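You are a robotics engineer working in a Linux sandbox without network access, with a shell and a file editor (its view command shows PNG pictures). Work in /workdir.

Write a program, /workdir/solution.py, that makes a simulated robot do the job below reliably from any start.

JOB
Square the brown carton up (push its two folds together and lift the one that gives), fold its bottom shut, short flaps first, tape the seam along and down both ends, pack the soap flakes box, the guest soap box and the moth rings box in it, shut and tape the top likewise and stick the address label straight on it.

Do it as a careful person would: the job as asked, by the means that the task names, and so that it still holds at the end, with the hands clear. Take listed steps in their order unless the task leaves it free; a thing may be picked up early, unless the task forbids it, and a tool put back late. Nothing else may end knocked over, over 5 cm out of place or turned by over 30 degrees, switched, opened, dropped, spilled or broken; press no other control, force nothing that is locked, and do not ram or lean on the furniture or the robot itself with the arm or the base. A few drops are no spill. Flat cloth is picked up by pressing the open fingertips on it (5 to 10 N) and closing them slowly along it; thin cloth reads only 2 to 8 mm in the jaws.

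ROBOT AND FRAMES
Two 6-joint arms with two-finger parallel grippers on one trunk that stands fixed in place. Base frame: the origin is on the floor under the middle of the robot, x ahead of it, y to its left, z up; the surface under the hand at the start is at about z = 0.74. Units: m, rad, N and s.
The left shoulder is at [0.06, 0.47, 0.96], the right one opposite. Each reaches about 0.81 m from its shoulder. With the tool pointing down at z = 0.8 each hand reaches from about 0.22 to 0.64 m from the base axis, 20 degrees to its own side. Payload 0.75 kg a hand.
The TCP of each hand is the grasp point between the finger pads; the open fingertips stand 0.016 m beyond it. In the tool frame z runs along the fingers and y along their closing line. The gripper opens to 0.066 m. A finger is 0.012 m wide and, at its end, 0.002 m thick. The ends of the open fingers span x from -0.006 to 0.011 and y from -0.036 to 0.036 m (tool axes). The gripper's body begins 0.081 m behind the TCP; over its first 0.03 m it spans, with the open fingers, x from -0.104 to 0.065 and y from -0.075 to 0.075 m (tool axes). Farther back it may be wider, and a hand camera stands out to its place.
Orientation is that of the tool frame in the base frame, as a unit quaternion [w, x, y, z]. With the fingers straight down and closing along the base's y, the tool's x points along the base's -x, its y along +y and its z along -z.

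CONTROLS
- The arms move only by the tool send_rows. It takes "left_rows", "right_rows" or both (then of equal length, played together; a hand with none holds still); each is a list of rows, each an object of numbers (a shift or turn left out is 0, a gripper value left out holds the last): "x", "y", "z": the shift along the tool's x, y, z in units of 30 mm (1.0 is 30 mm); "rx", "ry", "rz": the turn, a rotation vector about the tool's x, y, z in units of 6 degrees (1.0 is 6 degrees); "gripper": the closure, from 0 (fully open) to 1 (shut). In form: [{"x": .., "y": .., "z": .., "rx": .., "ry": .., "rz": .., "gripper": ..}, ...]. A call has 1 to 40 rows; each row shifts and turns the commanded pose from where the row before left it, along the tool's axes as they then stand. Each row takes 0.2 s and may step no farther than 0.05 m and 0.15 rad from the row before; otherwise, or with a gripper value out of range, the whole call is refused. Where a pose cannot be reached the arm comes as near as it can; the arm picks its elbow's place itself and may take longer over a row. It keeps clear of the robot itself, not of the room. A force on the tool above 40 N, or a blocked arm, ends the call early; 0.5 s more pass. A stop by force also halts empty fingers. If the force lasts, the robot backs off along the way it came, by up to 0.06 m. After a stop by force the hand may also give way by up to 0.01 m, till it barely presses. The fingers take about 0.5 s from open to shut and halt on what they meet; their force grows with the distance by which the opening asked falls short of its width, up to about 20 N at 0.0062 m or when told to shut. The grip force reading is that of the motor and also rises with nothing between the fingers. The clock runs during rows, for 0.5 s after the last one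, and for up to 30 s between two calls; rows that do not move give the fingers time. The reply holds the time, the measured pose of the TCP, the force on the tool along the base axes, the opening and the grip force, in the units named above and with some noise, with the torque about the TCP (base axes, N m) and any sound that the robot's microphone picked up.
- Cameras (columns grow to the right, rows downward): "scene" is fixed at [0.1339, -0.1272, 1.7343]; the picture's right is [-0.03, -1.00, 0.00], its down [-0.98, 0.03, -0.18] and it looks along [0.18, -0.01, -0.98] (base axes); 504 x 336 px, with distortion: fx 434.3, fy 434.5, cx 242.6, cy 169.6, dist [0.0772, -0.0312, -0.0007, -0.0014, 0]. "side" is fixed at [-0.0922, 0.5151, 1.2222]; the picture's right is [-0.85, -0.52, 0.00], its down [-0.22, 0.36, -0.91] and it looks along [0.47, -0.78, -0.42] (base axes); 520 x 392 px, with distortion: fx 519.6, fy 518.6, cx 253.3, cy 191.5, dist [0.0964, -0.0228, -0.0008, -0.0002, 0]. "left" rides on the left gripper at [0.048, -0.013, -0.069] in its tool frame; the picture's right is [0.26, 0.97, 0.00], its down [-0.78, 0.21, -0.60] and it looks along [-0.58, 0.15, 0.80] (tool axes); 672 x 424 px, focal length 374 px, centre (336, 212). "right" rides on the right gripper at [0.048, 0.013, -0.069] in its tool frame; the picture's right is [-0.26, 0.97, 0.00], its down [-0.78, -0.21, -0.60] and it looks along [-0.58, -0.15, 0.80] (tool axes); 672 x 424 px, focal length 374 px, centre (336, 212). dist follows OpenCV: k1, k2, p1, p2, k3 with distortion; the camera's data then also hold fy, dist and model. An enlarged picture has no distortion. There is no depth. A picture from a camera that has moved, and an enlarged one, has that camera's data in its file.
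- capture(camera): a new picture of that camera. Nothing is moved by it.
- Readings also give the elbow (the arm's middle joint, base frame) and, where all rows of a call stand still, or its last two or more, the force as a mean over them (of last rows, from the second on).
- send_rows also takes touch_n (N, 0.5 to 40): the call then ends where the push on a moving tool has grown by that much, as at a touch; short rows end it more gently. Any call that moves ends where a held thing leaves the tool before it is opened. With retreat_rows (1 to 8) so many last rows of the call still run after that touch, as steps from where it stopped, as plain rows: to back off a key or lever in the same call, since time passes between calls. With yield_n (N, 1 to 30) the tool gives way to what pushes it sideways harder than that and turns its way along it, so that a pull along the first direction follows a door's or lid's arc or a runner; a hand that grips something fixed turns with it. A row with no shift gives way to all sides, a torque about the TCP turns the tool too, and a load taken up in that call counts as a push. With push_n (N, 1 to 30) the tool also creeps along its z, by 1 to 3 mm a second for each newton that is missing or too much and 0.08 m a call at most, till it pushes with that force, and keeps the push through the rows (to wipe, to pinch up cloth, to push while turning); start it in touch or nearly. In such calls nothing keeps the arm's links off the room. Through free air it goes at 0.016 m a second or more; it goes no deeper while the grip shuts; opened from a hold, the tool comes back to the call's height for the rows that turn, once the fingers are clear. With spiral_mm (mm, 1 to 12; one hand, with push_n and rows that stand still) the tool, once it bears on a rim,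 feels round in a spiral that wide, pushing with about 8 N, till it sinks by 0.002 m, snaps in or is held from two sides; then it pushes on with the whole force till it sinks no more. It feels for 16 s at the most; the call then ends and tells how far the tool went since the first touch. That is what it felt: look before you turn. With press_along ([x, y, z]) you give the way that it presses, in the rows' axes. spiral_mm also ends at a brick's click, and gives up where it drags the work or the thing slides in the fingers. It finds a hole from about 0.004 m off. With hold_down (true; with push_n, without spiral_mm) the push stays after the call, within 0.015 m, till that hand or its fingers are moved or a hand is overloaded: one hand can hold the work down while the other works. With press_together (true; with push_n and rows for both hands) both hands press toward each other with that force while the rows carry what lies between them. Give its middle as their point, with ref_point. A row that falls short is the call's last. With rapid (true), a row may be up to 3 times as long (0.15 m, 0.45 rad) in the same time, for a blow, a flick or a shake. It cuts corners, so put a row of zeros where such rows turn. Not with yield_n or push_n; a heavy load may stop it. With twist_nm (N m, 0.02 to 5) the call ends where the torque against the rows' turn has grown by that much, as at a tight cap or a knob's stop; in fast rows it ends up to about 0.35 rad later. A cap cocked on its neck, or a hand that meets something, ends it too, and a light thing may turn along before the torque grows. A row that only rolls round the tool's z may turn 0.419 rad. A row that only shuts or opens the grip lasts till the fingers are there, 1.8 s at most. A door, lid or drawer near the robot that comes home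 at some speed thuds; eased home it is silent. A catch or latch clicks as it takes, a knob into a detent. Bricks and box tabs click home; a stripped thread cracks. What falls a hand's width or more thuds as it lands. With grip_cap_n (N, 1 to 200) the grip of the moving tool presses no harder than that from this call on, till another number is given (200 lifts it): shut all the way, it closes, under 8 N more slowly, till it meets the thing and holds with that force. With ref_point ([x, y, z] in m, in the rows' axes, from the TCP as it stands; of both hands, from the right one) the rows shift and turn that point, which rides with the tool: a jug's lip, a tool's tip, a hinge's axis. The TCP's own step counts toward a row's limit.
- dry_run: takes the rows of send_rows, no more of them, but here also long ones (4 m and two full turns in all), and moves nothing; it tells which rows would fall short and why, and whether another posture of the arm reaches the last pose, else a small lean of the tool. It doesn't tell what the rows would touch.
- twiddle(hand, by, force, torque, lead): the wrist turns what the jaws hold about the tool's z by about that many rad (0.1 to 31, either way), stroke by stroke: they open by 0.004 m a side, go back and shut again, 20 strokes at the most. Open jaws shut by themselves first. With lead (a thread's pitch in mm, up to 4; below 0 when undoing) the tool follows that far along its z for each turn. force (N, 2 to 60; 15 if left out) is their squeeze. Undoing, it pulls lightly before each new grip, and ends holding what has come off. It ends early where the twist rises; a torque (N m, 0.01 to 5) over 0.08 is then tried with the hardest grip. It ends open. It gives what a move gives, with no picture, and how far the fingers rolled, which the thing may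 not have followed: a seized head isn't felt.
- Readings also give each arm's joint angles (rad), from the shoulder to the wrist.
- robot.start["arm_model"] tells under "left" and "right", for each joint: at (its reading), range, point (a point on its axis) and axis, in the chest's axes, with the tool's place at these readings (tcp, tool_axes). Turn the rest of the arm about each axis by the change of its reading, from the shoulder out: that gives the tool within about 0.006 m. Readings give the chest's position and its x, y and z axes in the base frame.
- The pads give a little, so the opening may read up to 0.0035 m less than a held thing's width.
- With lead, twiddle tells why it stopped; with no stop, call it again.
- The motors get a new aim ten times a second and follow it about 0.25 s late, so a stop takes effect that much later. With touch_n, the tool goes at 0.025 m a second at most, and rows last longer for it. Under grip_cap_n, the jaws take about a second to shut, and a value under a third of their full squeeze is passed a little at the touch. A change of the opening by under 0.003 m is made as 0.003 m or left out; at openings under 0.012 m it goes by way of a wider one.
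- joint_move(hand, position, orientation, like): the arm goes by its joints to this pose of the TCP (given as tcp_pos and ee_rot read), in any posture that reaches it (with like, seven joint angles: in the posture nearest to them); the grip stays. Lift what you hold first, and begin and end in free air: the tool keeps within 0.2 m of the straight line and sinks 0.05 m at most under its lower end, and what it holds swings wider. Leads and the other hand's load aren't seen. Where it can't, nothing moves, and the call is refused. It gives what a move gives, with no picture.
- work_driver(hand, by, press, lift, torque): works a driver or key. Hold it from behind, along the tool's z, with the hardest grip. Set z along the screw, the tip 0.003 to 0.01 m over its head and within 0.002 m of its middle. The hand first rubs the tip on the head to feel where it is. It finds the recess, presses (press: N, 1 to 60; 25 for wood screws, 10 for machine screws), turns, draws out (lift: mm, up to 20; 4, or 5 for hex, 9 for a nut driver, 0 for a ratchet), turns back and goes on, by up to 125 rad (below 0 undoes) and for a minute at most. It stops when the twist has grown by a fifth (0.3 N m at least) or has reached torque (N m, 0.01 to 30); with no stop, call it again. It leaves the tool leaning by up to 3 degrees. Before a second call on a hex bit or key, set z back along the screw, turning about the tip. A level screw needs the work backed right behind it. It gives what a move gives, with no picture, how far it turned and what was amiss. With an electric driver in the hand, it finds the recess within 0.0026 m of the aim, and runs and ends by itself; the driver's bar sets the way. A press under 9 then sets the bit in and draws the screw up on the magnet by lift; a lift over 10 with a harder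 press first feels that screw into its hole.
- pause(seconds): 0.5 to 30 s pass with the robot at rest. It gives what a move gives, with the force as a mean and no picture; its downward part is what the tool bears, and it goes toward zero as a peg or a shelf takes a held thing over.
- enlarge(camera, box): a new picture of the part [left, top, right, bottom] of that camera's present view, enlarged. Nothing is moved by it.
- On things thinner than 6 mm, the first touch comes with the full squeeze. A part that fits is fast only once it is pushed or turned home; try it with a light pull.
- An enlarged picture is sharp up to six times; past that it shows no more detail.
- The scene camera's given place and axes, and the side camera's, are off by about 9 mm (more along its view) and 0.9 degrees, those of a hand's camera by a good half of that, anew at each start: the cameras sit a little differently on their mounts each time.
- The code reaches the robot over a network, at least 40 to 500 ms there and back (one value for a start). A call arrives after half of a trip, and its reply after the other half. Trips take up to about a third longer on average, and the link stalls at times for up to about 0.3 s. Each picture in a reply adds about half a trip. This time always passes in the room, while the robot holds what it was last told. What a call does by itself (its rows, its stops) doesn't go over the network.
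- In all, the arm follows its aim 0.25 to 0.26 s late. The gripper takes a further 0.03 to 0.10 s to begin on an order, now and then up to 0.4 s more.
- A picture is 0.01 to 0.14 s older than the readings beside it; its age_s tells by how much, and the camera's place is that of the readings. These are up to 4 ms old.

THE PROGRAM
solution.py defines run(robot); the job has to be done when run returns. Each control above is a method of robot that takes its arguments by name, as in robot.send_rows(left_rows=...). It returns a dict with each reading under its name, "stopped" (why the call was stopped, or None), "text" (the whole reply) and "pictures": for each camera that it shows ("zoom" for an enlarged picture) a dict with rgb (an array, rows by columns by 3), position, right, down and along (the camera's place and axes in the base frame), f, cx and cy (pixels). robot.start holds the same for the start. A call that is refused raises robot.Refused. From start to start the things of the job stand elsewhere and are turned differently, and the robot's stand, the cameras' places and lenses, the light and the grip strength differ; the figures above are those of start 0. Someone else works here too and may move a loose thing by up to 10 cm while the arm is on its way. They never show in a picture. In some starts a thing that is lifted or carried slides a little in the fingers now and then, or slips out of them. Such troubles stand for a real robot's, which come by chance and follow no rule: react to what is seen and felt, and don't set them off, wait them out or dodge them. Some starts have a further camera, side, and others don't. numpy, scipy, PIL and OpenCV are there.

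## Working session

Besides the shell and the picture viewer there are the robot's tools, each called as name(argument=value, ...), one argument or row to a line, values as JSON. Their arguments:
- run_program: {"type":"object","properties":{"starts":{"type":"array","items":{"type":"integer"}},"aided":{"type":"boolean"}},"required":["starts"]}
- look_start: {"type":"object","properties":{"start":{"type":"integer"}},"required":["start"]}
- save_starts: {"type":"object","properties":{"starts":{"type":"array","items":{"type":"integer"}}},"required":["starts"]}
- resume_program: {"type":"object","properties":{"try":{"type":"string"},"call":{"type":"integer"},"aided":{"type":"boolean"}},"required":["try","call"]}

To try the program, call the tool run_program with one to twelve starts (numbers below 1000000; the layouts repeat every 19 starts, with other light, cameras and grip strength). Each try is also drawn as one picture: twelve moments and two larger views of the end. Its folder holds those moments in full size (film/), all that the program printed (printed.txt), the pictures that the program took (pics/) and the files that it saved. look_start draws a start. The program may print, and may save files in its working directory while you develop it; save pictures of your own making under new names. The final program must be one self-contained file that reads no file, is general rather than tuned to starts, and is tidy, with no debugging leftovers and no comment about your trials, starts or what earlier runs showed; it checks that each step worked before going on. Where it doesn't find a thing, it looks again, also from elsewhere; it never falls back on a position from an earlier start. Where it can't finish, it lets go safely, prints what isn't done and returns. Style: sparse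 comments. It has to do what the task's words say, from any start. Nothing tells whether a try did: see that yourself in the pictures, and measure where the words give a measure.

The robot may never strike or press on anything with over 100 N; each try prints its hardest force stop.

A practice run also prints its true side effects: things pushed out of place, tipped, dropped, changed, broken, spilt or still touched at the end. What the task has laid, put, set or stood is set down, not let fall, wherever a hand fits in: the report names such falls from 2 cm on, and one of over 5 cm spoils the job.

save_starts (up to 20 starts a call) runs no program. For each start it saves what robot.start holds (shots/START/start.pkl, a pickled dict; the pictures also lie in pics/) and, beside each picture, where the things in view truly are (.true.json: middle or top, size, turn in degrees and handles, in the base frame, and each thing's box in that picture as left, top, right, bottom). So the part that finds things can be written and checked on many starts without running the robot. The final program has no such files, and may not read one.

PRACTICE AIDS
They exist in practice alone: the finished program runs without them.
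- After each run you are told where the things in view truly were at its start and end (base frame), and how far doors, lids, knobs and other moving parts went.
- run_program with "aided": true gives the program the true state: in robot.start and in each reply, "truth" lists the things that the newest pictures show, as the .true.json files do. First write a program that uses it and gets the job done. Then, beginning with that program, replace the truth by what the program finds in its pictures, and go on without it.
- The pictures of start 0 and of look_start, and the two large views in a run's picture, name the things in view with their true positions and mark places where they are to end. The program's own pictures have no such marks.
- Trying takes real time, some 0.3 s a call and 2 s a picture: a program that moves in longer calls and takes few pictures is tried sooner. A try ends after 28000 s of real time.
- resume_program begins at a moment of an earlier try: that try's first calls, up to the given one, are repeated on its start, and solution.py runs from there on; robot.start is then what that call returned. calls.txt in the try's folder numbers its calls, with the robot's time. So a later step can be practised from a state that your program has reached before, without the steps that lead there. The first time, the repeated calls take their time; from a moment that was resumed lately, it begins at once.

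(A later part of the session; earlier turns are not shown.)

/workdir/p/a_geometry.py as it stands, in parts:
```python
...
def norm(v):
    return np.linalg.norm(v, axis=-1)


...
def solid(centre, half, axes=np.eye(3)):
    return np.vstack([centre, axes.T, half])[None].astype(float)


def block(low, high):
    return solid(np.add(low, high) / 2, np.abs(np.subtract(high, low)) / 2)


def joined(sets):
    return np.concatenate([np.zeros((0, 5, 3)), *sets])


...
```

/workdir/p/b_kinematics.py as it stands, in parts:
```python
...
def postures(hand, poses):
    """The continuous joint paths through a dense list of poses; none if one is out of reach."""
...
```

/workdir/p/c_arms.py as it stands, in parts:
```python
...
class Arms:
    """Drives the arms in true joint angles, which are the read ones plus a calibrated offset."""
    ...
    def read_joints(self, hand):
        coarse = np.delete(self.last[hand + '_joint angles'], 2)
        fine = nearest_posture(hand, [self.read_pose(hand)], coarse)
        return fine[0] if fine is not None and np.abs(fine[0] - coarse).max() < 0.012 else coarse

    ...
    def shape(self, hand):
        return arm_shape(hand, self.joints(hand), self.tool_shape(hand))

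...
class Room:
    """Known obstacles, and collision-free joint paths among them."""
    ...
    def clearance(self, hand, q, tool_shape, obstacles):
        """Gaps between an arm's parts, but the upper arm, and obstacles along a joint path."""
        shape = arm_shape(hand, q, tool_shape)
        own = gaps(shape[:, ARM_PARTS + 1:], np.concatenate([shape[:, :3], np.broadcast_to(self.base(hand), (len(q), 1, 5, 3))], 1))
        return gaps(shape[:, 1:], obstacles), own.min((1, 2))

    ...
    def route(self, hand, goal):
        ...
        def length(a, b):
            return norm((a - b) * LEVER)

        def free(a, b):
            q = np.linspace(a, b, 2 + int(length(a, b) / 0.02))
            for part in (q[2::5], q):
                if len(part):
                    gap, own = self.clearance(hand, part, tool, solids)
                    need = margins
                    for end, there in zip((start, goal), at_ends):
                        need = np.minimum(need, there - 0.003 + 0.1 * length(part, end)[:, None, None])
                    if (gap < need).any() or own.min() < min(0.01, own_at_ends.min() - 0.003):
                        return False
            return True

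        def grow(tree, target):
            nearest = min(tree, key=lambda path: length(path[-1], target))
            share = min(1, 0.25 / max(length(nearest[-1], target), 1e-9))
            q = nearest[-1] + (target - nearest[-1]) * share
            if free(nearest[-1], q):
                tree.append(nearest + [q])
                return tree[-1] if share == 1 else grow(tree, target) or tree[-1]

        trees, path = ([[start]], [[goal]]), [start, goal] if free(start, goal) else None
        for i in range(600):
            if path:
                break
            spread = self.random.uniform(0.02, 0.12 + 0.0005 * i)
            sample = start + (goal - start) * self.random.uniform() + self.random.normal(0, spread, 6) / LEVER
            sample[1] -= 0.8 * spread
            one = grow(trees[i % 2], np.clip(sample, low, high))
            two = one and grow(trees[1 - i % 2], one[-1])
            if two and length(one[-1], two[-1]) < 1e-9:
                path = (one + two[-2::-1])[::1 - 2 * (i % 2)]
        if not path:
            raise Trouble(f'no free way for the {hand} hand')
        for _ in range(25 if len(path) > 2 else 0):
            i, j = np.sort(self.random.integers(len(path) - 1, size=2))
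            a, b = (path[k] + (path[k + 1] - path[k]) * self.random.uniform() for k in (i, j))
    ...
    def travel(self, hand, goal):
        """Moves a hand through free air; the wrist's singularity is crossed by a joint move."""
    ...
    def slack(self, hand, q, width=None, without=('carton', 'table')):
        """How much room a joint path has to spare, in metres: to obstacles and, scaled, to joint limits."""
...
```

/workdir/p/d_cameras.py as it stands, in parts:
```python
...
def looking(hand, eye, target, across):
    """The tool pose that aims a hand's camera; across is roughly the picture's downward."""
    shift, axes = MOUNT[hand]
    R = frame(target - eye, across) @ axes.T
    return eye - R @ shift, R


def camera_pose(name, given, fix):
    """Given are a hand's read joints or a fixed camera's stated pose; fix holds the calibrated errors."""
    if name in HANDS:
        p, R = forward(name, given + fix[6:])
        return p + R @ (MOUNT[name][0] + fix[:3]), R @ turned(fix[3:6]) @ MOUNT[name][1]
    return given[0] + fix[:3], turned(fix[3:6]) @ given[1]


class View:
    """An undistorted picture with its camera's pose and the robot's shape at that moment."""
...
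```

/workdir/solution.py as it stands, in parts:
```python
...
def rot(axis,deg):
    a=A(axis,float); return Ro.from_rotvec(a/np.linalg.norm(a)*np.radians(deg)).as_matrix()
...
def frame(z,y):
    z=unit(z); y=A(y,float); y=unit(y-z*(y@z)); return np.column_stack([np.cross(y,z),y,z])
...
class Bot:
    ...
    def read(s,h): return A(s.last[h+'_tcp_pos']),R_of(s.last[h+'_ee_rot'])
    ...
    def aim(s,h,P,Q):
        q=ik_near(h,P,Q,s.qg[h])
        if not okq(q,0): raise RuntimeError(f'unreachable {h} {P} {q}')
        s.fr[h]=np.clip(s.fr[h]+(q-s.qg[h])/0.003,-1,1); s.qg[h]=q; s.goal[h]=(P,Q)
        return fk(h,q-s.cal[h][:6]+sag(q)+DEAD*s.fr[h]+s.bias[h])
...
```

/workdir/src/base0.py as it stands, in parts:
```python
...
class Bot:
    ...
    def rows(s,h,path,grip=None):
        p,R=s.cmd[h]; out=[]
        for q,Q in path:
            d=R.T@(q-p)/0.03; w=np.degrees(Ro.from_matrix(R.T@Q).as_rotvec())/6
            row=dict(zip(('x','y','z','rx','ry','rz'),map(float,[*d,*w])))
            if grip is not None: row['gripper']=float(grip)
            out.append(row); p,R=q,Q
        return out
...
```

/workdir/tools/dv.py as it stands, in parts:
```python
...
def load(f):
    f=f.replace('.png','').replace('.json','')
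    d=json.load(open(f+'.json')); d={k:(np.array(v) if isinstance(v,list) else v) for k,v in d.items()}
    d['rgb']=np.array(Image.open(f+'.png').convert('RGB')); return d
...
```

```bash
cd /workdir/p && cat >> d_cameras.py <<'E'
class Eyes:
    """Takes pictures and hands them out as calibrated views."""

    def __init__(self, arms):
        self.arms = arms
        pictures = arms.robot.start['pictures']
        self.fixed = {name: {key: value for key, value in picture.items() if key != 'rgb'} | {'shape': picture['rgb'].shape}
                      for name, picture in pictures.items() if name in ('scene', 'side')}
        self.fix = {name: np.zeros(12 if name in HANDS else 6) for name in (*HANDS, *self.fixed)}

    def stated(self, name):
        data = self.fixed[name]
        return np.array(data['position']), frame(np.array(data['along']), np.array(data['down']))

    def take(self, name, box=None):
        arms = self.arms
        if box is None:
            picture = arms.robot.capture(camera=name)['pictures'][name]
        else:
            picture = arms.robot.enlarge(camera=name, box=[int(round(side)) for side in box])['pictures']['zoom']
        given = arms.read_joints(name) if name in HANDS else self.stated(name)
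        return View(name, picture, given, self.fix[name], joined(arms.shape(hand) for hand in HANDS))

    def quarters(self, name):
        height, width = self.fixed[name]['shape'][:2]
        return [self.take(name, vec(u, v, u + 0.54, v + 0.54) * [width, height, width, height])
                for u in (0, 0.46) for v in (0, 0.46)]

    def around(self, name, points):
        """A fixed camera's picture, enlarged on some points; None if they are out of its sight."""
        data = self.fixed[name]
        eye, axes = camera_pose(name, self.stated(name), self.fix[name])
        local = (np.reshape(points, (-1, 3)) - eye) @ axes
        size = vec(*data['shape'][1::-1])
        pixels = data['f'] * local[:, :2] / local[:, 2:] + [data['cx'], data['cy']]
        low, high = np.maximum(pixels.min(0), 0), np.minimum(pixels.max(0), size)
        if local[:, 2].min() < 0.05 or (high - low).min() < 8:
            return None
        extent = size * np.clip(1.06 * ((high - low) / size).max(), 1 / 6, 0.98)
        corner = np.clip((low + high - extent) / 2, 0, size - extent)
        return self.take(name, [*corner, *(corner + extent)])


E
cat > k_job.py <<'E'
# ---------------------------------------------------------------- the job

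class Job:
    def __init__(self, robot):
        self.arms = Arms(robot)
        self.room, self.eyes = Room(self.arms), Eyes(self.arms)

    def rest(self, *hands):
        """Takes hands high up beside their shoulders, out of the cameras' way."""
        for hand in hands:
            places = [vec(waist, -0.2, 1.35, 0, 1.9, waist) for waist in (-0.25, 0, 0.25)]
            self.room.travel(hand, max(places, key=lambda q: min(self.room.slack(hand, q[None]), 0.01)))

    def scan(self, hand, count):
        """Pictures of the table from well-spread postures."""
        random, goals, views = self.room.random, [], []
        while len(goals) < count:
            eye = random.uniform((0.15, -0.05, 1.0), (0.42, 0.4, 1.2)) * [1, -SIDE[hand], 1]
            target = vec(random.uniform(0.38, 0.6), 0.4 * eye[1] + random.uniform(-0.25, 0.1), 0.78)
            for q in postures(hand, [looking(hand, eye, target, rot(Z, random.uniform(0, 360)) @ X)])[:1]:
                if abs(q[0, 3]) < 2 and q[0, 4] > 0.3 and self.room.slack(hand, q) > 0.02:
                    goals.append(q[0])
        while goals:
            self.room.travel(hand, goals.pop(np.argmin(norm((goals - self.arms.aim[hand]) * LEVER))))
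            self.arms.pause()
            views.append(self.eyes.take(hand))
        self.rest(hand)
        return views

    def calibrate(self):
        room, eyes = self.room, self.eyes
        room.put('unseen', joined([block((0.17, -1, 0.7), (1, 1, 0.84)), block((0.5, -0.6, 0.7), (1, 0.3, 1.02))]), 0.03)
        if 'side' in eyes.fixed:
            place = eyes.stated('side')[0]
            room.put('side camera', joined([solid(place, (0.05, 0.05, 0.04)), solid(place - 0.3 * Z, (0.025, 0.025, 0.3))]))
        self.rest(*HANDS)
        views = [view for name in eyes.fixed for view in eyes.quarters(name)]
        for count in (11, 6, 6):
            views += self.scan('right', count) + self.scan('left', count)
            fix, points, support = calibrate(views)
            if min(support['left'], support['right'], 8 * support['scene']) >= 500:
                break
        print(len(points), support, {k: v.round(4) for k, v in fix.items()})
        eyes.fix = fix
        for hand in HANDS:
            self.arms.aim[hand] = self.arms.aim[hand] + fix[hand][6:]
            self.arms.offset[hand] = fix[hand][6:]
        for view in views:
            view.eye, view.axes = camera_pose(view.name, view.given, fix[view.name])
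        self.cloud = points
        return views


E
cat > x_survey.py <<'E'
def run(robot):
    import pickle,time
    class Rec:
        def __init__(s,r): s.r=r; s.n=0; s.Refused=r.Refused; s.start=r.start; s.truth={}; s.text=[]
        def __getattr__(s,k):
            def f(**kw):
                try: r=getattr(s.r,k)(**kw)
                except s.Refused as e: print('REFUSED',k,e); raise
                s.n+=1
                for t in r.get('truth') or []: s.truth[t['name']]=t
                if r.get('stopped') or 'out of reach' in r['text']: print('STOP',s.n,k,r['stopped'],[l for l in r['text'].split('\n') if 'reach' in l])
                return r
            return f
    r=Rec(robot); job=Job(r); shots=[]; take=job.eyes.take
    def rec(name,box=None):
        v=take(name,box); shots.append((r.n,name,v.given,v.robot_shape)); return v
    job.eyes.take=rec; t=time.time()
    job.calibrate()
    job.eyes.quarters('scene'); job.arms.pause()
    pickle.dump((shots,job.eyes.fix,job.cloud,r.truth),open('survey.pkl','wb')); print('time',time.time()-t,job.arms.last['clock'])
E
cd /workdir && cat > tools/dry.py <<'E'
# ideal robot for offline runs
import pickle,glob,json,sys,time,traceback,numpy as np
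class Fake:
    class Refused(Exception): pass
    def __init__(s,G,start,off=None):
        s.G=G; S=pickle.load(open(f'/workdir/shots/{start}/start.pkl','rb')); s.S=S; s.clock=0; s.calls=0
        s.q={h:np.delete(S[h+'_joint angles'],2) for h in G['HANDS']}; s.c={h:G['forward'](h,s.q[h]) for h in s.q}; s.w={h:.066 for h in s.q}; s.hook=None
        s.start={**s.reply(),'pictures':S['pictures']}
    def reply(s):
        G=s.G; r={'text':'','stopped':None,'clock':s.clock}; s.calls+=1
        for h in s.q:
            p,R=G['forward'](h,s.q[h]); x,y,z,w=G['Rotation'].from_matrix(R).as_quat()
            r.update({h+'_tcp_pos':p,h+'_ee_rot':[w,x,y,z],h+'_joint angles':list(np.insert(s.q[h],2,0)),h+'_wrist_force':[0,0,0],h+'_mean force':[0,0,0],h+'_moment':[0,0,0],h+'_width':s.w[h],h+'_grasp_force':0})
        return r
    def send_rows(s,left_rows=(),right_rows=(),**kw):
        G=s.G; n=max(len(left_rows),len(right_rows)); assert 0<n<=40; s.clock+=0.2*n+0.5
        for i in range(n):
            for h,rows in(('left',left_rows),('right',right_rows)):
                if rows:
                    r=rows[i]; p,R=s.c[h]; d=np.array([r['x'],r['y'],r['z']])*.03; w=np.radians(6*np.array([r['rx'],r['ry'],r['rz']])); assert np.linalg.norm(d)<.05 and np.linalg.norm(w)<.15
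                    s.c[h]=p+R@d,R@G['turned'](w); q=G['nearest_posture'](h,[s.c[h]],s.q[h]); assert q is not None,'reach'; s.q[h]=q[0]-G['sag'](q[0])
                    if 'gripper' in r: s.w[h]=.066*(1-r['gripper'])
            if s.hook: s.hook()
        return s.reply()
    def joint_move(s,hand,position,orientation,like):
        G=s.G; w,x,y,z=orientation; s.c[hand]=np.array(position),G['Rotation'].from_quat([x,y,z,w]).as_matrix(); q=np.delete(like,2); s.q[hand]=q-G['sag'](q); s.clock+=2
        if s.hook: s.hook()
        return s.reply()
    def pause(s,seconds): s.clock+=seconds; return s.reply()
    def capture(s,camera): s.calls+=1; return {'pictures':s.S['pictures']}
    def enlarge(s,camera,box): s.calls+=1; return {'pictures':{'zoom':s.S['pictures'][camera]}}
E
cat p/[a-d]_*.py p/k_job.py p/x_survey.py > solution.py; python3 - <<'E'
exec(open('/workdir/tools/dry.py').read())
import os; os.chdir('/tmp')
G={'__name__':'x'}; exec(compile(open('/workdir/solution.py').read(),'solution.py','exec'),G)
G['calibrate']=lambda V:({v.name:np.zeros(12 if v.name in G['HANDS'] else 6) for v in V},np.zeros((0,3)),dict(left=999,right=999,scene=999)); G['print']=lambda *a:None
for s in range(19):
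    t=time.time(); f=Fake(G,s)
    try: G['run'](f); print(s,round(f.clock),f.calls,round(time.time()-t,1))
    except Exception as e: traceback.print_exc(limit=-3)
E
```

```text
Traceback (most recent call last):
  File "solution.py", line 781, in rec
    v=take(name,box); shots.append((r.n,name,v.given,v.robot_shape)); return v
  File "solution.py", line 689, in take
    picture = arms.robot.enlarge(camera=name, box=[int(round(side)) for side in box])['pictures']['zoom']
              ~~~~~~~~~~~~~~~~~~^^^^^^^^^^^^^^^^^^^^^^^^^^^^^^^^^^^^^^^^^^^^^^^^^^^^^
  File "solution.py", line 776, in f
    if r.get('stopped') or 'out of reach' in r['text']: print('STOP',s.n,k,r['stopped'],[l for l in r['text'].split('\n') if 'reach' in l])
                                             ~^^^^^^^^
KeyError: 'text'
Traceback (most recent call last):
  File "solution.py", line 781, in rec
    v=take(name,box); shots.append((r.n,name,v.given,v.robot_shape)); return v
  File "solution.py", line 689, in take
    picture = arms.robot.enlarge(camera=name, box=[int(round(side)) for side in box])['pictures']['zoom']
              ~~~~~~~~~~~~~~~~~~^^^^^^^^^^^^^^^^^^^^^^^^^^^^^^^^^^^^^^^^^^^^^^^^^^^^^
  File "solution.py", line 776, in f
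    if r.get('stopped') or 'out of reach' in r['text']: print('STOP',s.n,k,r['stopped'],[l for l in r['text'].split('\n') if 'reach' in l])
                                             ~^^^^^^^^
KeyError: 'text'
Traceback (most recent call last):
  File "solution.py", line 781, in rec
    v=take(name,box); shots.append((r.n,name,v.given,v.robot_shape)); return v
  File "solution.py", line 689, in take
    picture = arms.robot.enlarge(camera=name, box=[int(round(side)) for side in box])['pictures']['zoom']
              ~~~~~~~~~~~~~~~~~~^^^^^^^^^^^^^^^^^^^^^^^^^^^^^^^^^^^^^^^^^^^^^^^^^^^^^
  File "solution.py", line 776, in f
    if r.get('stopped') or 'out of reach' in r['text']: print('STOP',s.n,k,r['stopped'],[l for l in r['text'].split('\n') if 'reach' in l])
                                             ~^^^^^^^^
KeyError: 'text'
Traceback (most recent call last):
  File "solution.py", line 781, in rec
    v=take(name,box); shots.append((r.n,name,v.given,v.robot_shape)); return v
  File "solution.py", line 689, in take
    picture = arms.robot.enlarge(camera=name, box=[int(round(side)) for side in box])['pictures']['zoom']
              ~~~~~~~~~~~~~~~~~~^^^^^^^^^^^^^^^^^^^^^^^^^^^^^^^^^^^^^^^^^^^^^^^^^^^^^
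  File "solution.py", line 776, in f
    if r.get('stopped') or 'out of reach' in r['text']: print('STOP',s.n,k,r['stopped'],[l for l in r['text'].split('\n') if 'reach' in l])
                                             ~^^^^^^^^
KeyError: 'text'
Traceback (most recent call last):
  File "solution.py", line 781, in rec
    v=take(name,box); shots.append((r.n,name,v.given,v.robot_shape)); return v
  File "solution.py", line 689, in take
    picture = arms.robot.enlarge(camera=name, box=[int(round(side)) for side in box])['pictures']['zoom']
              ~~~~~~~~~~~~~~~~~~^^^^^^^^^^^^^^^^^^^^^^^^^^^^^^^^^^^^^^^^^^^^^^^^^^^^^
  File "solution.py", line 776, in f
    if r.get('stopped') or 'out of reach' in r['text']: print('STOP',s.n,k,r['stopped'],[l for l in r['text'].split('\n') if 'reach' in l])
                                             ~^^^^^^^^
KeyError: 'text'
Traceback (most recent call last):
  File "solution.py", line 781, in rec
    v=take(name,box); shots.append((r.n,name,v.given,v.robot_shape)); return v
  File "solution.py", line 689, in take
    picture = arms.robot.enlarge(camera=name, box=[int(round(side)) for side in box])['pictures']['zoom']
              ~~~~~~~~~~~~~~~~~~^^^^^^^^^^^^^^^^^^^^^^^^^^^^^^^^^^^^^^^^^^^^^^^^^^^^^
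  File "solution.py", line 776, in f
    if r.get('stopped') or 'out of reach' in r['text']: print('STOP',s.n,k,r['stopped'],[l for l in r['text'].split('\n') if 'reach' in l])
                                             ~^^^^^^^^
KeyError: 'text'
Traceback (most recent call last):
  File "solution.py", line 781, in rec
    v=take(name,box); shots.append((r.n,name,v.given,v.robot_shape)); return v
  File "solution.py", line 689, in take
    picture = arms.robot.enlarge(camera=name, box=[int(round(side)) for side in box])['pictures']['zoom']
              ~~~~~~~~~~~~~~~~~~^^^^^^^^^^^^^^^^^^^^^^^^^^^^^^^^^^^^^^^^^^^^^^^^^^^^^
  File "solution.py", line 776, in f
    if r.get('stopped') or 'out of reach' in r['text']: print('STOP',s.n,k,r['stopped'],[l for l in r['text'].split('\n') if 'reach' in l])
                                             ~^^^^^^^^
KeyError: 'text'
Traceback (most recent call last):
  File "solution.py", line 781, in rec
    v=take(name,box); shots.append((r.n,name,v.given,v.robot_shape)); return v
  File "solution.py", line 689, in take
    picture = arms.robot.enlarge(camera=name, box=[int(round(side)) for side in box])['pictures']['zoom']
              ~~~~~~~~~~~~~~~~~~^^^^^^^^^^^^^^^^^^^^^^^^^^^^^^^^^^^^^^^^^^^^^^^^^^^^^
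  File "solution.py", line 776, in f
    if r.get('stopped') or 'out of reach' in r['text']: print('STOP',s.n,k,r['stopped'],[l for l in r['text'].split('\n') if 'reach' in l])
                                             ~^^^^^^^^
KeyError: 'text'
Traceback (most recent call last):
  File "solution.py", line 781, in rec
    v=take(name,box); shots.append((r.n,name,v.given,v.robot_shape)); return v
  File "solution.py", line 689, in take
    picture = arms.robot.enlarge(camera=name, box=[int(round(side)) for side in box])['pictures']['zoom']
              ~~~~~~~~~~~~~~~~~~^^^^^^^^^^^^^^^^^^^^^^^^^^^^^^^^^^^^^^^^^^^^^^^^^^^^^
  File "solution.py", line 776, in f
    if r.get('stopped') or 'out of reach' in r['text']: print('STOP',s.n,k,r['stopped'],[l for l in r['text'].split('\n') if 'reach' in l])
                                             ~^^^^^^^^
KeyError: 'text'
Traceback (most recent call last):
  File "solution.py", line 781, in rec
    v=take(name,box); shots.append((r.n,name,v.given,v.robot_shape)); return v
  File "solution.py", line 689, in take
    picture = arms.robot.enlarge(camera=name, box=[int(round(side)) for side in box])['pictures']['zoom']
              ~~~~~~~~~~~~~~~~~~^^^^^^^^^^^^^^^^^^^^^^^^^^^^^^^^^^^^^^^^^^^^^^^^^^^^^
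  File "solution.py", line 776, in f
    if r.get('stopped') or 'out of reach' in r['text']: print('STOP',s.n,k,r['stopped'],[l for l in r['text'].split('\n') if 'reach' in l])
                                             ~^^^^^^^^
KeyError: 'text'
Traceback (most recent call last):
  File "solution.py", line 781, in rec
    v=take(name,box); shots.append((r.n,name,v.given,v.robot_shape)); return v
  File "solution.py", line 689, in take
    picture = arms.robot.enlarge(camera=name, box=[int(round(side)) for side in box])['pictures']['zoom']
              ~~~~~~~~~~~~~~~~~~^^^^^^^^^^^^^^^^^^^^^^^^^^^^^^^^^^^^^^^^^^^^^^^^^^^^^
  File "solution.py", line 776, in f
    if r.get('stopped') or 'out of reach' in r['text']: print('STOP',s.n,k,r['stopped'],[l for l in r['text'].split('\n') if 'reach' in l])
                                             ~^^^^^^^^
KeyError: 'text'
Traceback (most recent call last):
  File "solution.py", line 781, in rec
    v=take(name,box); shots.append((r.n,name,v.given,v.robot_shape)); return v
  File "solution.py", line 689, in take
    picture = arms.robot.enlarge(camera=name, box=[int(round(side)) for side in box])['pictures']['zoom']
              ~~~~~~~~~~~~~~~~~~^^^^^^^^^^^^^^^^^^^^^^^^^^^^^^^^^^^^^^^^^^^^^^^^^^^^^
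  File "solution.py", line 776, in f
    if r.get('stopped') or 'out of reach' in r['text']: print('STOP',s.n,k,r['stopped'],[l for l in r['text'].split('\n') if 'reach' in l])
                                             ~^^^^^^^^
KeyError: 'text'
Traceback (most recent call last):
  File "solution.py", line 781, in rec
    v=take(name,box); shots.append((r.n,name,v.given,v.robot_shape)); return v
  File "solution.py", line 689, in take
    picture = arms.robot.enlarge(camera=name, box=[int(round(side)) for side in box])['pictures']['zoom']
              ~~~~~~~~~~~~~~~~~~^^^^^^^^^^^^^^^^^^^^^^^^^^^^^^^^^^^^^^^^^^^^^^^^^^^^^
  File "solution.py", line 776, in f
    if r.get('stopped') or 'out of reach' in r['text']: print('STOP',s.n,k,r['stopped'],[l for l in r['text'].split('\n') if 'reach' in l])
                                             ~^^^^^^^^
KeyError: 'text'
Traceback (most recent call last):
  File "solution.py", line 781, in rec
    v=take(name,box); shots.append((r.n,name,v.given,v.robot_shape)); return v
  File "solution.py", line 689, in take
    picture = arms.robot.enlarge(camera=name, box=[int(round(side)) for side in box])['pictures']['zoom']
              ~~~~~~~~~~~~~~~~~~^^^^^^^^^^^^^^^^^^^^^^^^^^^^^^^^^^^^^^^^^^^^^^^^^^^^^
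  File "solution.py", line 776, in f
    if r.get('stopped') or 'out of reach' in r['text']: print('STOP',s.n,k,r['stopped'],[l for l in r['text'].split('\n') if 'reach' in l])
                                             ~^^^^^^^^
KeyError: 'text'
Traceback (most recent call last):
  File "solution.py", line 781, in rec
    v=take(name,box); shots.append((r.n,name,v.given,v.robot_shape)); return v
  File "solution.py", line 689, in take
    picture = arms.robot.enlarge(camera=name, box=[int(round(side)) for side in box])['pictures']['zoom']
              ~~~~~~~~~~~~~~~~~~^^^^^^^^^^^^^^^^^^^^^^^^^^^^^^^^^^^^^^^^^^^^^^^^^^^^^
  File "solution.py", line 776, in f
    if r.get('stopped') or 'out of reach' in r['text']: print('STOP',s.n,k,r['stopped'],[l for l in r['text'].split('\n') if 'reach' in l])
                                             ~^^^^^^^^
KeyError: 'text'
Traceback (most recent call last):
  File "solution.py", line 781, in rec
    v=take(name,box); shots.append((r.n,name,v.given,v.robot_shape)); return v
  File "solution.py", line 689, in take
    picture = arms.robot.enlarge(camera=name, box=[int(round(side)) for side in box])['pictures']['zoom']
              ~~~~~~~~~~~~~~~~~~^^^^^^^^^^^^^^^^^^^^^^^^^^^^^^^^^^^^^^^^^^^^^^^^^^^^^
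  File "solution.py", line 776, in f
    if r.get('stopped') or 'out of reach' in r['text']: print('STOP',s.n,k,r['stopped'],[l for l in r['text'].split('\n') if 'reach' in l])
                                             ~^^^^^^^^
KeyError: 'text'
Traceback (most recent call last):
  File "solution.py", line 781, in rec
    v=take(name,box); shots.append((r.n,name,v.given,v.robot_shape)); return v
  File "solution.py", line 689, in take
    picture = arms.robot.enlarge(camera=name, box=[int(round(side)) for side in box])['pictures']['zoom']
              ~~~~~~~~~~~~~~~~~~^^^^^^^^^^^^^^^^^^^^^^^^^^^^^^^^^^^^^^^^^^^^^^^^^^^^^
  File "solution.py", line 776, in f
    if r.get('stopped') or 'out of reach' in r['text']: print('STOP',s.n,k,r['stopped'],[l for l in r['text'].split('\n') if 'reach' in l])
                                             ~^^^^^^^^
KeyError: 'text'
Traceback (most recent call last):
  File "solution.py", line 781, in rec
    v=take(name,box); shots.append((r.n,name,v.given,v.robot_shape)); return v
  File "solution.py", line 689, in take
    picture = arms.robot.enlarge(camera=name, box=[int(round(side)) for side in box])['pictures']['zoom']
              ~~~~~~~~~~~~~~~~~~^^^^^^^^^^^^^^^^^^^^^^^^^^^^^^^^^^^^^^^^^^^^^^^^^^^^^
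  File "solution.py", line 776, in f
    if r.get('stopped') or 'out of reach' in r['text']: print('STOP',s.n,k,r['stopped'],[l for l in r['text'].split('\n') if 'reach' in l])
                                             ~^^^^^^^^
KeyError: 'text'
Traceback (most recent call last):
  File "solution.py", line 781, in rec
    v=take(name,box); shots.append((r.n,name,v.given,v.robot_shape)); return v
  File "solution.py", line 689, in take
    picture = arms.robot.enlarge(camera=name, box=[int(round(side)) for side in box])['pictures']['zoom']
              ~~~~~~~~~~~~~~~~~~^^^^^^^^^^^^^^^^^^^^^^^^^^^^^^^^^^^^^^^^^^^^^^^^^^^^^
  File "solution.py", line 776, in f
    if r.get('stopped') or 'out of reach' in r['text']: print('STOP',s.n,k,r['stopped'],[l for l in r['text'].split('\n') if 'reach' in l])
                                             ~^^^^^^^^
KeyError: 'text'
```

```bash
cd /workdir && sed -i "s/return {'pictures':s.S\['pictures'\]}/return {'text':'','pictures':s.S['pictures']}/; s/return {'pictures':{'zoom'/return {'text':'','pictures':{'zoom'/" tools/dry.py && python3 - <<'E' 2>&1 | tail -22
exec(open('/workdir/tools/dry.py').read())
import os; os.chdir('/tmp')
G={'__name__':'x'}; exec(compile(open('/workdir/solution.py').read(),'solution.py','exec'),G)
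G['calibrate']=lambda V:({v.name:np.zeros(12 if v.name in G['HANDS'] else 6) for v in V},np.zeros((0,3)),dict(left=999,right=999,scene=999)); G['print']=lambda *a:None
for s in range(19):
    t=time.time(); f=Fake(G,s)
    try: G['run'](f); print(s,round(f.clock),f.calls,round(time.time()-t,1))
    except Exception as e: print(s,repr(e),[(x.lineno,x.name) for x in traceback.extract_tb(e.__traceback__)][-4:])
E
```

```text
0 Trouble('no free way for the left hand') [(739, 'scan'), (724, 'rest'), (496, 'travel'), (479, 'route')]
1 128 88 0.3
2 127 88 0.3
3 127 88 0.3
4 127 88 0.3
5 127 88 0.3
6 128 88 0.3
7 128 88 0.3
8 128 88 0.3
9 128 88 0.3
10 121 87 0.3
11 128 88 0.3
12 128 88 0.3
13 128 88 0.3
14 127 88 0.3
15 128 88 0.3
16 127 88 0.3
17 127 88 0.3
18 128 88 0.3
```

```bash
cd /workdir && python3 - <<'E' 2>&1 | tail -22
exec(open('/workdir/tools/dry.py').read())
import os; os.chdir('/tmp'); np.set_printoptions(precision=3,suppress=True,linewidth=200)
G={'__name__':'x'}; exec(compile(open('/workdir/solution.py').read(),'solution.py','exec'),G)
G['calibrate']=lambda V:({v.name:np.zeros(12 if v.name in G['HANDS'] else 6) for v in V},np.zeros((0,3)),dict(left=999,right=999,scene=999)); G['print']=lambda *a:None
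f=Fake(G,0)
try: G['run'](f)
except Exception as e:
    tb=e.__traceback__
    while tb.tb_next: tb=tb.tb_next
    L=tb.tb_frame.f_locals; print(L['start'],L['goal'],[len(t) for t in L['trees']],L['own_at_ends']); print((L['at_ends']-L['margins']).min(1))
E
```

```text
[ 1.458 -0.739  2.395 -1.053  1.544 -0.894] [-0.25 -0.2   1.35  0.    1.9  -0.25] [17, 45] [0.052 0.053]
[[0.04  0.035 0.019 0.03  0.03  0.011 0.035 0.02  0.02  0.02  0.02  0.02  0.02  0.02  0.02  0.02  0.02  0.02  0.02  0.02  0.02  0.02  0.02  0.02  0.02  0.02  0.02  0.02 ]
 [0.04  0.035 0.04  0.03  0.03  0.004 0.035 0.02  0.02  0.02  0.02  0.02  0.02  0.02  0.02  0.02  0.02  0.02  0.02  0.02  0.02  0.02  0.02  0.02  0.02  0.02  0.02  0.02 ]]
```

```bash
cd /workdir && python3 - <<'E'
s=open('p/c_arms.py').read()
a=s.index("        def free(a, b):"); b=s.index("        trees, path =")
s=s[:a]+'''        def free_share(a, b):
            q = np.linspace(a, b, 2 + int(length(a, b) / 0.015))
            for first in range(1, len(q), 12):
                part = q[first:first + 12]
                gap, own = self.clearance(hand, part, tool, solids)
                need = margins
                for end, there in zip((start, goal), at_ends):
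                    need = np.minimum(need, there - 0.003 + 0.1 * length(part, end)[:, None, None])
                blocked = (gap < need).any((1, 2)) | (own < min(0.01, own_at_ends.min() - 0.003))
                if blocked.any():
                    return (first + blocked.argmax() - 1) / (len(q) - 1)
            return 1

        def free(a, b):
            return free_share(a, b) == 1

        def grow(tree, target):
            nearest = min(tree, key=lambda path: length(path[-1], target))
            share = free_share(nearest[-1], target)
            if share > 0:
                tree.append(nearest + [target if share == 1 else nearest[-1] + (target - nearest[-1]) * share * 0.7])
                return tree[-1]

'''+s[b:]
s=s.replace("sample[1] -= 0.8 * spread","sample[1] -= 0.5 * spread")
open('p/c_arms.py','w').write(s)
E
cat p/[a-d]_*.py p/k_job.py p/x_survey.py > solution.py; python3 - <<'E' 2>&1 | tail -22 | tr '\n' ';'
exec(open('/workdir/tools/dry.py').read())
import os; os.chdir('/tmp')
G={'__name__':'x'}; exec(compile(open('/workdir/solution.py').read(),'solution.py','exec'),G)
G['calibrate']=lambda V:({v.name:np.zeros(12 if v.name in G['HANDS'] else 6) for v in V},np.zeros((0,3)),dict(left=999,right=999,scene=999)); G['print']=lambda *a:None
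for s in range(19):
    t=time.time(); f=Fake(G,s)
    try: G['run'](f); print(s,round(f.clock),f.calls,round(time.time()-t,1))
    except Exception as e: print(s,repr(e),[(x.lineno,x.name) for x in traceback.extract_tb(e.__traceback__)][-4:])
E
```

```text
0 Trouble('no free way for the left hand') [(742, 'scan'), (727, 'rest'), (499, 'travel'), (482, 'route')];1 128 88 0.3;2 127 88 0.3;3 127 88 0.3;4 127 88 0.3;5 127 88 0.3;6 128 88 0.3;7 128 88 0.3;8 128 88 0.3;9 128 88 0.3;10 121 87 0.3;11 128 88 0.3;12 128 88 0.3;13 128 88 0.4;14 127 88 0.3;15 128 88 0.3;16 127 88 0.3;17 127 88 0.3;18 128 88 0.3;
```

```bash
cd /workdir && python3 - <<'E' 2>&1 | tail -22
exec(open('/workdir/tools/dry.py').read())
import os; os.chdir('/tmp'); np.set_printoptions(precision=3,suppress=True,linewidth=200)
G={'__name__':'x'}; exec(compile(open('/workdir/solution.py').read(),'solution.py','exec'),G)
G['calibrate']=lambda V:({v.name:np.zeros(12 if v.name in G['HANDS'] else 6) for v in V},np.zeros((0,3)),dict(left=999,right=999,scene=999)); G['print']=lambda *a:None
f=Fake(G,0)
try: G['run'](f)
except Exception as e:
    tb=e.__traceback__
    while tb.tb_next: tb=tb.tb_next
    L=tb.tb_frame.f_locals; print(L['start'],L['goal'],[len(t) for t in L['trees']])
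    for t in L['trees']: a=np.array([p[-1] for p in t]); print(a.min(0),a.max(0))
    for q2 in(-0.4,-0.2,0,0.2,0.4):
        q=np.array([[q1,q2,1.35,0,1.9,0] for q1 in np.arange(-0.25,1.5,0.2)]); g=L['self'].clearance('left',q,L['tool'],L['solids'])[0]-L['margins']; print(q2,g.min((1,2)),g.min(2).argmin(1),g.min(1).argmin(1))
E
```

```text
[ 1.458 -0.739  2.395 -1.053  1.544 -0.894] [-0.25 -0.2   1.35  0.    1.9  -0.25] [60, 94]
[ 1.32  -1.093  1.711 -2.316  0.529 -2.994] [ 1.789 -0.503  2.736 -0.237  1.875  1.879]
[-1.163 -0.241  0.51  -2.904  0.468 -2.858] [1.023 0.306 2.299 0.94  2.139 2.994]
-0.4 [-0.058 -0.051 -0.05  -0.056 -0.058 -0.052 -0.041 -0.025 -0.001] [0 0 0 0 0 0 0 0 0] [5 5 5 5 5 5 5 5 5]
-0.2 [ 0.004  0.013  0.013  0.007 -0.002 -0.005 -0.003  0.002  0.01 ] [0 0 0 0 0 0 0 0 0] [5 5 5 5 5 5 5 5 5]
0 [0.02 0.02 0.02 0.02 0.02 0.02 0.02 0.02 0.02] [0 0 0 0 0 0 0 0 0] [7 7 7 7 7 7 7 7 7]
0.2 [0.02 0.02 0.02 0.02 0.02 0.02 0.02 0.02 0.02] [0 0 0 0 0 0 0 0 0] [7 7 7 7 7 7 7 7 7]
0.4 [ 0.02   0.02   0.007 -0.042 -0.035  0.019  0.02   0.02   0.02 ] [0 0 4 6 6 6 0 0 0] [7 7 4 4 4 4 7 7 7]
```

```bash
cd /workdir && python3 - <<'E'
s=open('p/c_arms.py').read()
a=s.index("            spread = self.random.uniform(0.02"); b=s.index("            one = grow(")
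s=s[:a]+'''            tree, spread = trees[i % 2], self.random.uniform(0.03, 0.15 + 0.0003 * i)
            centre = start + (goal - start) * self.random.uniform() if i % 4 < 2 else tree[self.random.integers(len(tree))][-1]
            sample = centre + self.random.normal(0, spread, 6) / np.maximum(LEVER, 0.3)
'''+s[b:].replace("grow(trees[i % 2], np.clip","grow(tree, np.clip")
s=s.replace("for i in range(600):","for i in range(1500):")
open('p/c_arms.py','w').write(s)
E
cat p/[a-d]_*.py p/k_job.py p/x_survey.py > solution.py; cat > /tmp/t.py <<'E'
exec(open('/workdir/tools/dry.py').read())
import os; os.chdir('/tmp')
G={'__name__':'x'}; exec(compile(open('/workdir/solution.py').read(),'solution.py','exec'),G)
G['calibrate']=lambda V:({v.name:np.zeros(12 if v.name in G['HANDS'] else 6) for v in V},np.zeros((0,3)),dict(left=999,right=999,scene=999)); G['print']=lambda *a:None
for s in range(19):
    t=time.time(); f=Fake(G,s)
    try: G['run'](f); print(s,round(f.clock),f.calls,round(time.time()-t,1))
    except Exception as e: print(s,repr(e),[(x.lineno,x.name) for x in traceback.extract_tb(e.__traceback__)][-4:])
E
python3 /tmp/t.py | tr '\n' ';'; sed -i 's/and q\[0, 4\] > 0.3 and/and q[0, 4] > 0.3 and q[0, 1] > -0.35 and/' p/k_job.py; cat p/[a-d]_*.py p/k_job.py p/x_survey.py > solution.py; echo; python3 /tmp/t.py | tr '\n' ';'
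```

```text
0 129 88 0.5;1 128 88 0.3;2 127 88 0.3;3 127 88 0.3;4 127 88 0.3;5 127 88 0.3;6 128 88 0.3;7 128 88 0.3;8 128 88 0.3;9 128 88 0.3;10 121 87 0.3;11 128 88 0.3;12 128 88 0.3;13 128 88 0.3;14 127 88 0.3;15 128 88 0.3;16 127 88 0.3;17 127 88 0.3;18 128 88 0.3;
0 112 88 0.4;1 111 88 0.3;2 111 88 0.3;3 111 88 0.3;4 111 88 0.3;5 111 88 0.3;6 112 88 0.3;7 111 88 0.3;8 112 88 0.3;9 111 88 0.3;10 112 88 0.4;11 111 88 0.3;12 112 88 0.3;13 112 88 0.3;14 111 88 0.3;15 111 88 0.3;16 111 88 0.3;17 111 88 0.3;18 111 88 0.3;
```

run_program(
  starts=[0,1,2,3,4,5,6,7,8,9,10,11],
  aided=true,
)

```text
start 0: the program ran to its end; ended at 165 s after 87 calls; force stops 0; side effects: none; picture: runs/072_start0/film.png
truly, at the start (base frame, m): brown carton middle [0.344, -0.189, 0.742], turned -103.0 degrees; soap flakes box middle [0.309, 0.015, 0.77], turned 15.0 degrees; brown carton inside top [0.303, -0.18, 0.818], turned -103.0 degrees; guest soap box middle [0.327, 0.127, 0.76], turned -74.0 degrees; moth rings box middle [0.227, 0.054, 0.771], turned -115.0 degrees; address label middle [0.468, 0.078, 0.815], turned -112.0 degrees; label feeder middle [0.492, 0.068, 0.777], turned -112.0 degrees; brown carton back wall middle [0.31, -0.335, 0.751], turned to 178.0 degrees (shut 90.0, open 0.0); brown carton back top flap middle [0.394, -0.355, 0.751], turned to 0.0 degrees (shut 90.0, open 0.0); brown carton back bottom flap middle [0.226, -0.316, 0.751], turned to 0.0 degrees (shut 90.0, open 0.0); brown carton left bottom flap middle [0.271, -0.141, 0.748], turned to 0.0 degrees (shut 90.0, open 0.0); brown carton front top flap middle [0.428, -0.209, 0.742], turned to 0.0 degrees (shut 90.0, open 0.0); brown carton left wall middle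 [0.351, -0.16, 0.748], turned to 2.0 degrees (shut 90.0, open 0.0); brown carton left top flap middle [0.432, -0.179, 0.748], turned to 0.0 degrees (shut 90.0, open 0.0); brown carton front bottom flap middle [0.26, -0.17, 0.742], turned to 0.0 degrees (shut 90.0, open 0.0); carton leaflet middle [0.615, -0.26, 0.873], turned -97.0 degrees
truly, at the end (base frame, m): brown carton middle [0.344, -0.189, 0.742], turned -103.0 degrees; soap flakes box middle [0.309, 0.015, 0.77], turned 15.0 degrees; brown carton inside top [0.303, -0.18, 0.818], turned -103.0 degrees; guest soap box middle [0.327, 0.127, 0.76], turned -74.0 degrees; moth rings box middle [0.227, 0.054, 0.771], turned -115.0 degrees; address label middle [0.468, 0.078, 0.815], turned -112.0 degrees; red tape gun middle [0.375, -0.621, 0.769], turned -22.0 degrees
truly, parts that move: brown carton back wall turns from 90 (shut) to 0 (open) degrees: 178 at the start, 178 to 178 on the way, 178 at the end; brown carton back top flap turns from 90 (shut) to 0 (open) degrees: 0 at the start, 0 to 0 on the way, 0 at the end; brown carton back bottom flap turns from 90 (shut) to 0 (open) degrees: 0 at the start, 0 to 0 on the way, 0 at the end; brown carton left bottom flap turns from 90 (shut) to 0 (open) degrees: 0 at the start, 0 to 0 on the way, 0 at the end; brown carton front top flap turns from 90 (shut) to 0 (open) degrees: 0 at the start, 0 to 0 on the way, 0 at the end; brown carton left wall turns from 90 (shut) to 0 (open) degrees: 2 at the start, 2 to 2 on the way, 2 at the end; brown carton left top flap turns from 90 (shut) to 0 (open) degrees: 0 at the start, 0 to 0 on the way, 0 at the end; brown carton front bottom flap turns from 90 (shut) to 0 (open) degrees: 0 at the start, 0 to 0 on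 the way, 0 at the end
518 {'left': 625, 'right': 1489, 'scene': 165, 'side': 94} {'left': array([-0.0006, -0.0002, -0.0009,  0.0067,  0.0005, -0.    , -0.001 ,
       -0.0035, -0.002 , -0.0009, -0.0419,  0.0034]), 'right': array([ 0.0003,  0.0047,  0.0044,  0.0016,  0.0071,  0.002 ,  0.0195,
       -0.0022, -0.003 , -0.0446, -0.0538,  0.1129]), 'scene': array([ 0.006 , -0.0008, -0.0042,  0.0031, -0.0144,  0.0171]), 'side': array([ 0.0008,  0.005 ,  0.0036,  0.0001, -0.0076, -0.0008])}
time 132.9174542427063 165.2

start 1: the program ran to its end; ended at 135 s after 87 calls; force stops 0; side effects: none; picture: runs/072_start1/film.png
truly, at the start (base frame, m): brown carton middle [0.424, -0.168, 0.742], turned -107.0 degrees; soap flakes box middle [0.466, 0.095, 0.77], turned -91.0 degrees; brown carton inside top [0.384, -0.156, 0.818], turned -107.0 degrees; guest soap box middle [0.436, 0.196, 0.76], turned -29.0 degrees; moth rings box middle [0.283, 0.086, 0.771], turned -85.0 degrees; address label middle [0.601, 0.123, 0.815], turned -106.0 degrees; brown carton front bottom flap middle [0.342, -0.143, 0.742], turned to 0.0 degrees (shut 90.0, open 0.0); brown carton left wall middle [0.433, -0.139, 0.748], turned to 2.0 degrees (shut 90.0, open 0.0); brown carton left bottom flap middle [0.354, -0.115, 0.748], turned to 0.0 degrees (shut 90.0, open 0.0); brown carton back wall middle [0.381, -0.312, 0.751], turned to 178.0 degrees (shut 90.0, open 0.0); brown carton back bottom flap middle [0.298, -0.287, 0.751], turned to 0.0 degrees (shut 90.0, open 0.0); brown carton right wall middle [0.372, -0.341, 0.744], turned to 2.0 degrees (shut 90.0, open 0.0); brown carton right bottom flap middle [0.293, -0.317, 0.744], turned to -0.0 degrees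 (shut 90.0, open 0.0); brown carton left top flap middle [0.512, -0.163, 0.748], turned to 0.0 degrees (shut 90.0, open 0.0); brown carton front top flap middle [0.507, -0.193, 0.742], turned to 0.0 degrees (shut 90.0, open 0.0); brown carton back top flap middle [0.464, -0.337, 0.751], turned to 0.0 degrees (shut 90.0, open 0.0)
truly, at the end (base frame, m): brown carton middle [0.424, -0.168, 0.742], turned -107.0 degrees; soap flakes box middle [0.466, 0.095, 0.77], turned -91.0 degrees; brown carton inside top [0.384, -0.156, 0.818], turned -107.0 degrees; guest soap box middle [0.436, 0.196, 0.76], turned -29.0 degrees; moth rings box middle [0.283, 0.086, 0.771], turned -85.0 degrees; address label middle [0.601, 0.123, 0.815], turned -106.0 degrees
truly, parts that move: brown carton front bottom flap turns from 90 (shut) to 0 (open) degrees: 0 at the start, 0 to 0 on the way, 0 at the end; brown carton left wall turns from 90 (shut) to 0 (open) degrees: 2 at the start, 2 to 2 on the way, 2 at the end; brown carton left bottom flap turns from 90 (shut) to 0 (open) degrees: 0 at the start, 0 to 0 on the way, 0 at the end; brown carton back wall turns from 90 (shut) to 0 (open) degrees: 178 at the start, 178 to 178 on the way, 178 at the end; brown carton back bottom flap turns from 90 (shut) to 0 (open) degrees: 0 at the start, 0 to 0 on the way, 0 at the end; brown carton right wall turns from 90 (shut) to 0 (open) degrees: 2 at the start, 2 to 2 on the way, 2 at the end; brown carton right bottom flap turns from 90 (shut) to 0 (open) degrees: -0 at the start, -0 to -0 on the way, -0 at the end; brown carton left top flap turns from 90 (shut) to 0 (open) degrees: 0 at the start, 0 to 0 on the way, 0 at the end
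373 {'left': 952, 'right': 734, 'scene': 103, 'side': 92} {'left': array([-0.0012,  0.0033,  0.0062,  0.0054, -0.0055,  0.0002,  0.0171,
        0.0128, -0.0092, -0.0504,  0.0313, -0.0297]), 'right': array([ 0.0067,  0.0019,  0.0018, -0.0039,  0.0048, -0.0011,  0.0489,
        0.0055, -0.0004, -0.1264,  0.0088, -0.0431]), 'scene': array([-0.0027, -0.0038,  0.0056, -0.0067,  0.0103,  0.006 ]), 'side': array([-0.0037, -0.0002, -0.0002,  0.0046,  0.003 ,  0.0074])}
time 116.14345955848694 134.8

start 2: the program ran to its end; ended at 142 s after 87 calls; force stops 0; side effects: none; picture: runs/072_start2/film.png
truly, at the start (base frame, m): soap flakes box middle [0.399, 0.102, 0.77], turned -42.0 degrees; brown carton inside top [0.348, -0.162, 0.818], turned -85.0 degrees; guest soap box middle [0.362, 0.256, 0.76], turned 177.0 degrees; moth rings box middle [0.247, 0.169, 0.771], turned -84.0 degrees; address label middle [0.54, 0.149, 0.815], turned -90.0 degrees; brown carton left wall middle [0.388, -0.129, 0.748], turned to 2.0 degrees (shut 90.0, open 0.0); brown carton left bottom flap middle [0.306, -0.136, 0.748], turned to 0.0 degrees (shut 90.0, open 0.0); brown carton front bottom flap middle [0.304, -0.166, 0.742], turned to 0.0 degrees (shut 90.0, open 0.0); brown carton back wall middle [0.402, -0.308, 0.751], turned to 178.0 degrees (shut 90.0, open 0.0); brown carton back bottom flap middle [0.316, -0.315, 0.751], turned to 0.0 degrees (shut 90.0, open 0.0); brown carton left top flap middle [0.47, -0.122, 0.748], turned to 0.0 degrees (shut 90.0, open 0.0); brown carton front top flap middle [0.476, -0.152, 0.742], turned to 0.0 degrees (shut 90.0, open 0.0); brown carton right wall middle [0.405, -0.339, 0.744], turned to 2.0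 degrees (shut 90.0, open 0.0); label feeder middle [0.566, 0.149, 0.777], turned -90.0 degrees; brown carton back top flap middle [0.488, -0.302, 0.751], turned to 0.0 degrees (shut 90.0, open 0.0); brown carton right bottom flap middle [0.322, -0.345, 0.744], turned to -0.0 degrees (shut 90.0, open 0.0)
truly, at the end (base frame, m): brown carton middle [0.39, -0.159, 0.742], turned -85.0 degrees; soap flakes box middle [0.399, 0.102, 0.77], turned -42.0 degrees; brown carton inside top [0.348, -0.162, 0.818], turned -85.0 degrees; guest soap box middle [0.362, 0.256, 0.76], turned 177.0 degrees; moth rings box middle [0.247, 0.169, 0.771], turned -84.0 degrees; address label middle [0.54, 0.149, 0.815], turned -90.0 degrees; red tape gun middle [0.443, -0.484, 0.769], turned -13.0 degrees
truly, parts that move: brown carton left wall turns from 90 (shut) to 0 (open) degrees: 2 at the start, 2 to 2 on the way, 2 at the end; brown carton left bottom flap turns from 90 (shut) to 0 (open) degrees: 0 at the start, 0 to 0 on the way, 0 at the end; brown carton front bottom flap turns from 90 (shut) to 0 (open) degrees: 0 at the start, 0 to 0 on the way, 0 at the end; brown carton back wall turns from 90 (shut) to 0 (open) degrees: 178 at the start, 178 to 178 on the way, 178 at the end; brown carton back bottom flap turns from 90 (shut) to 0 (open) degrees: 0 at the start, 0 to 0 on the way, 0 at the end; brown carton left top flap turns from 90 (shut) to 0 (open) degrees: 0 at the start, 0 to 0 on the way, 0 at the end; brown carton front top flap turns from 90 (shut) to 0 (open) degrees: 0 at the start, 0 to 0 on the way, 0 at the end; brown carton right wall turns from 90 (shut) to 0 (open) degrees: 2 at the start, 2 to 2 on the way, 2 at the end
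395 {'left': 987, 'right': 738, 'scene': 197, 'side': 100} {'left': array([-0.0035,  0.0005, -0.0017, -0.0006, -0.002 , -0.0004, -0.0119,
       -0.0006,  0.0012,  0.02  ,  0.0349,  0.0183]), 'right': array([ 0.0023, -0.0019,  0.0072,  0.006 , -0.0021, -0.0023,  0.0221,
       -0.0007,  0.0048, -0.0433, -0.0062, -0.11  ]), 'scene': array([-0.0062, -0.0016,  0.005 , -0.0002,  0.0094,  0.0069]), 'side': array([-0.001 ,  0.0061,  0.0006,  0.0019, -0.0004,  0.0098])}
time 120.78041458129883 141.9

start 3: the program ran to its end; ended at 136 s after 87 calls; force stops 0; side effects: none; picture: runs/072_start3/film.png
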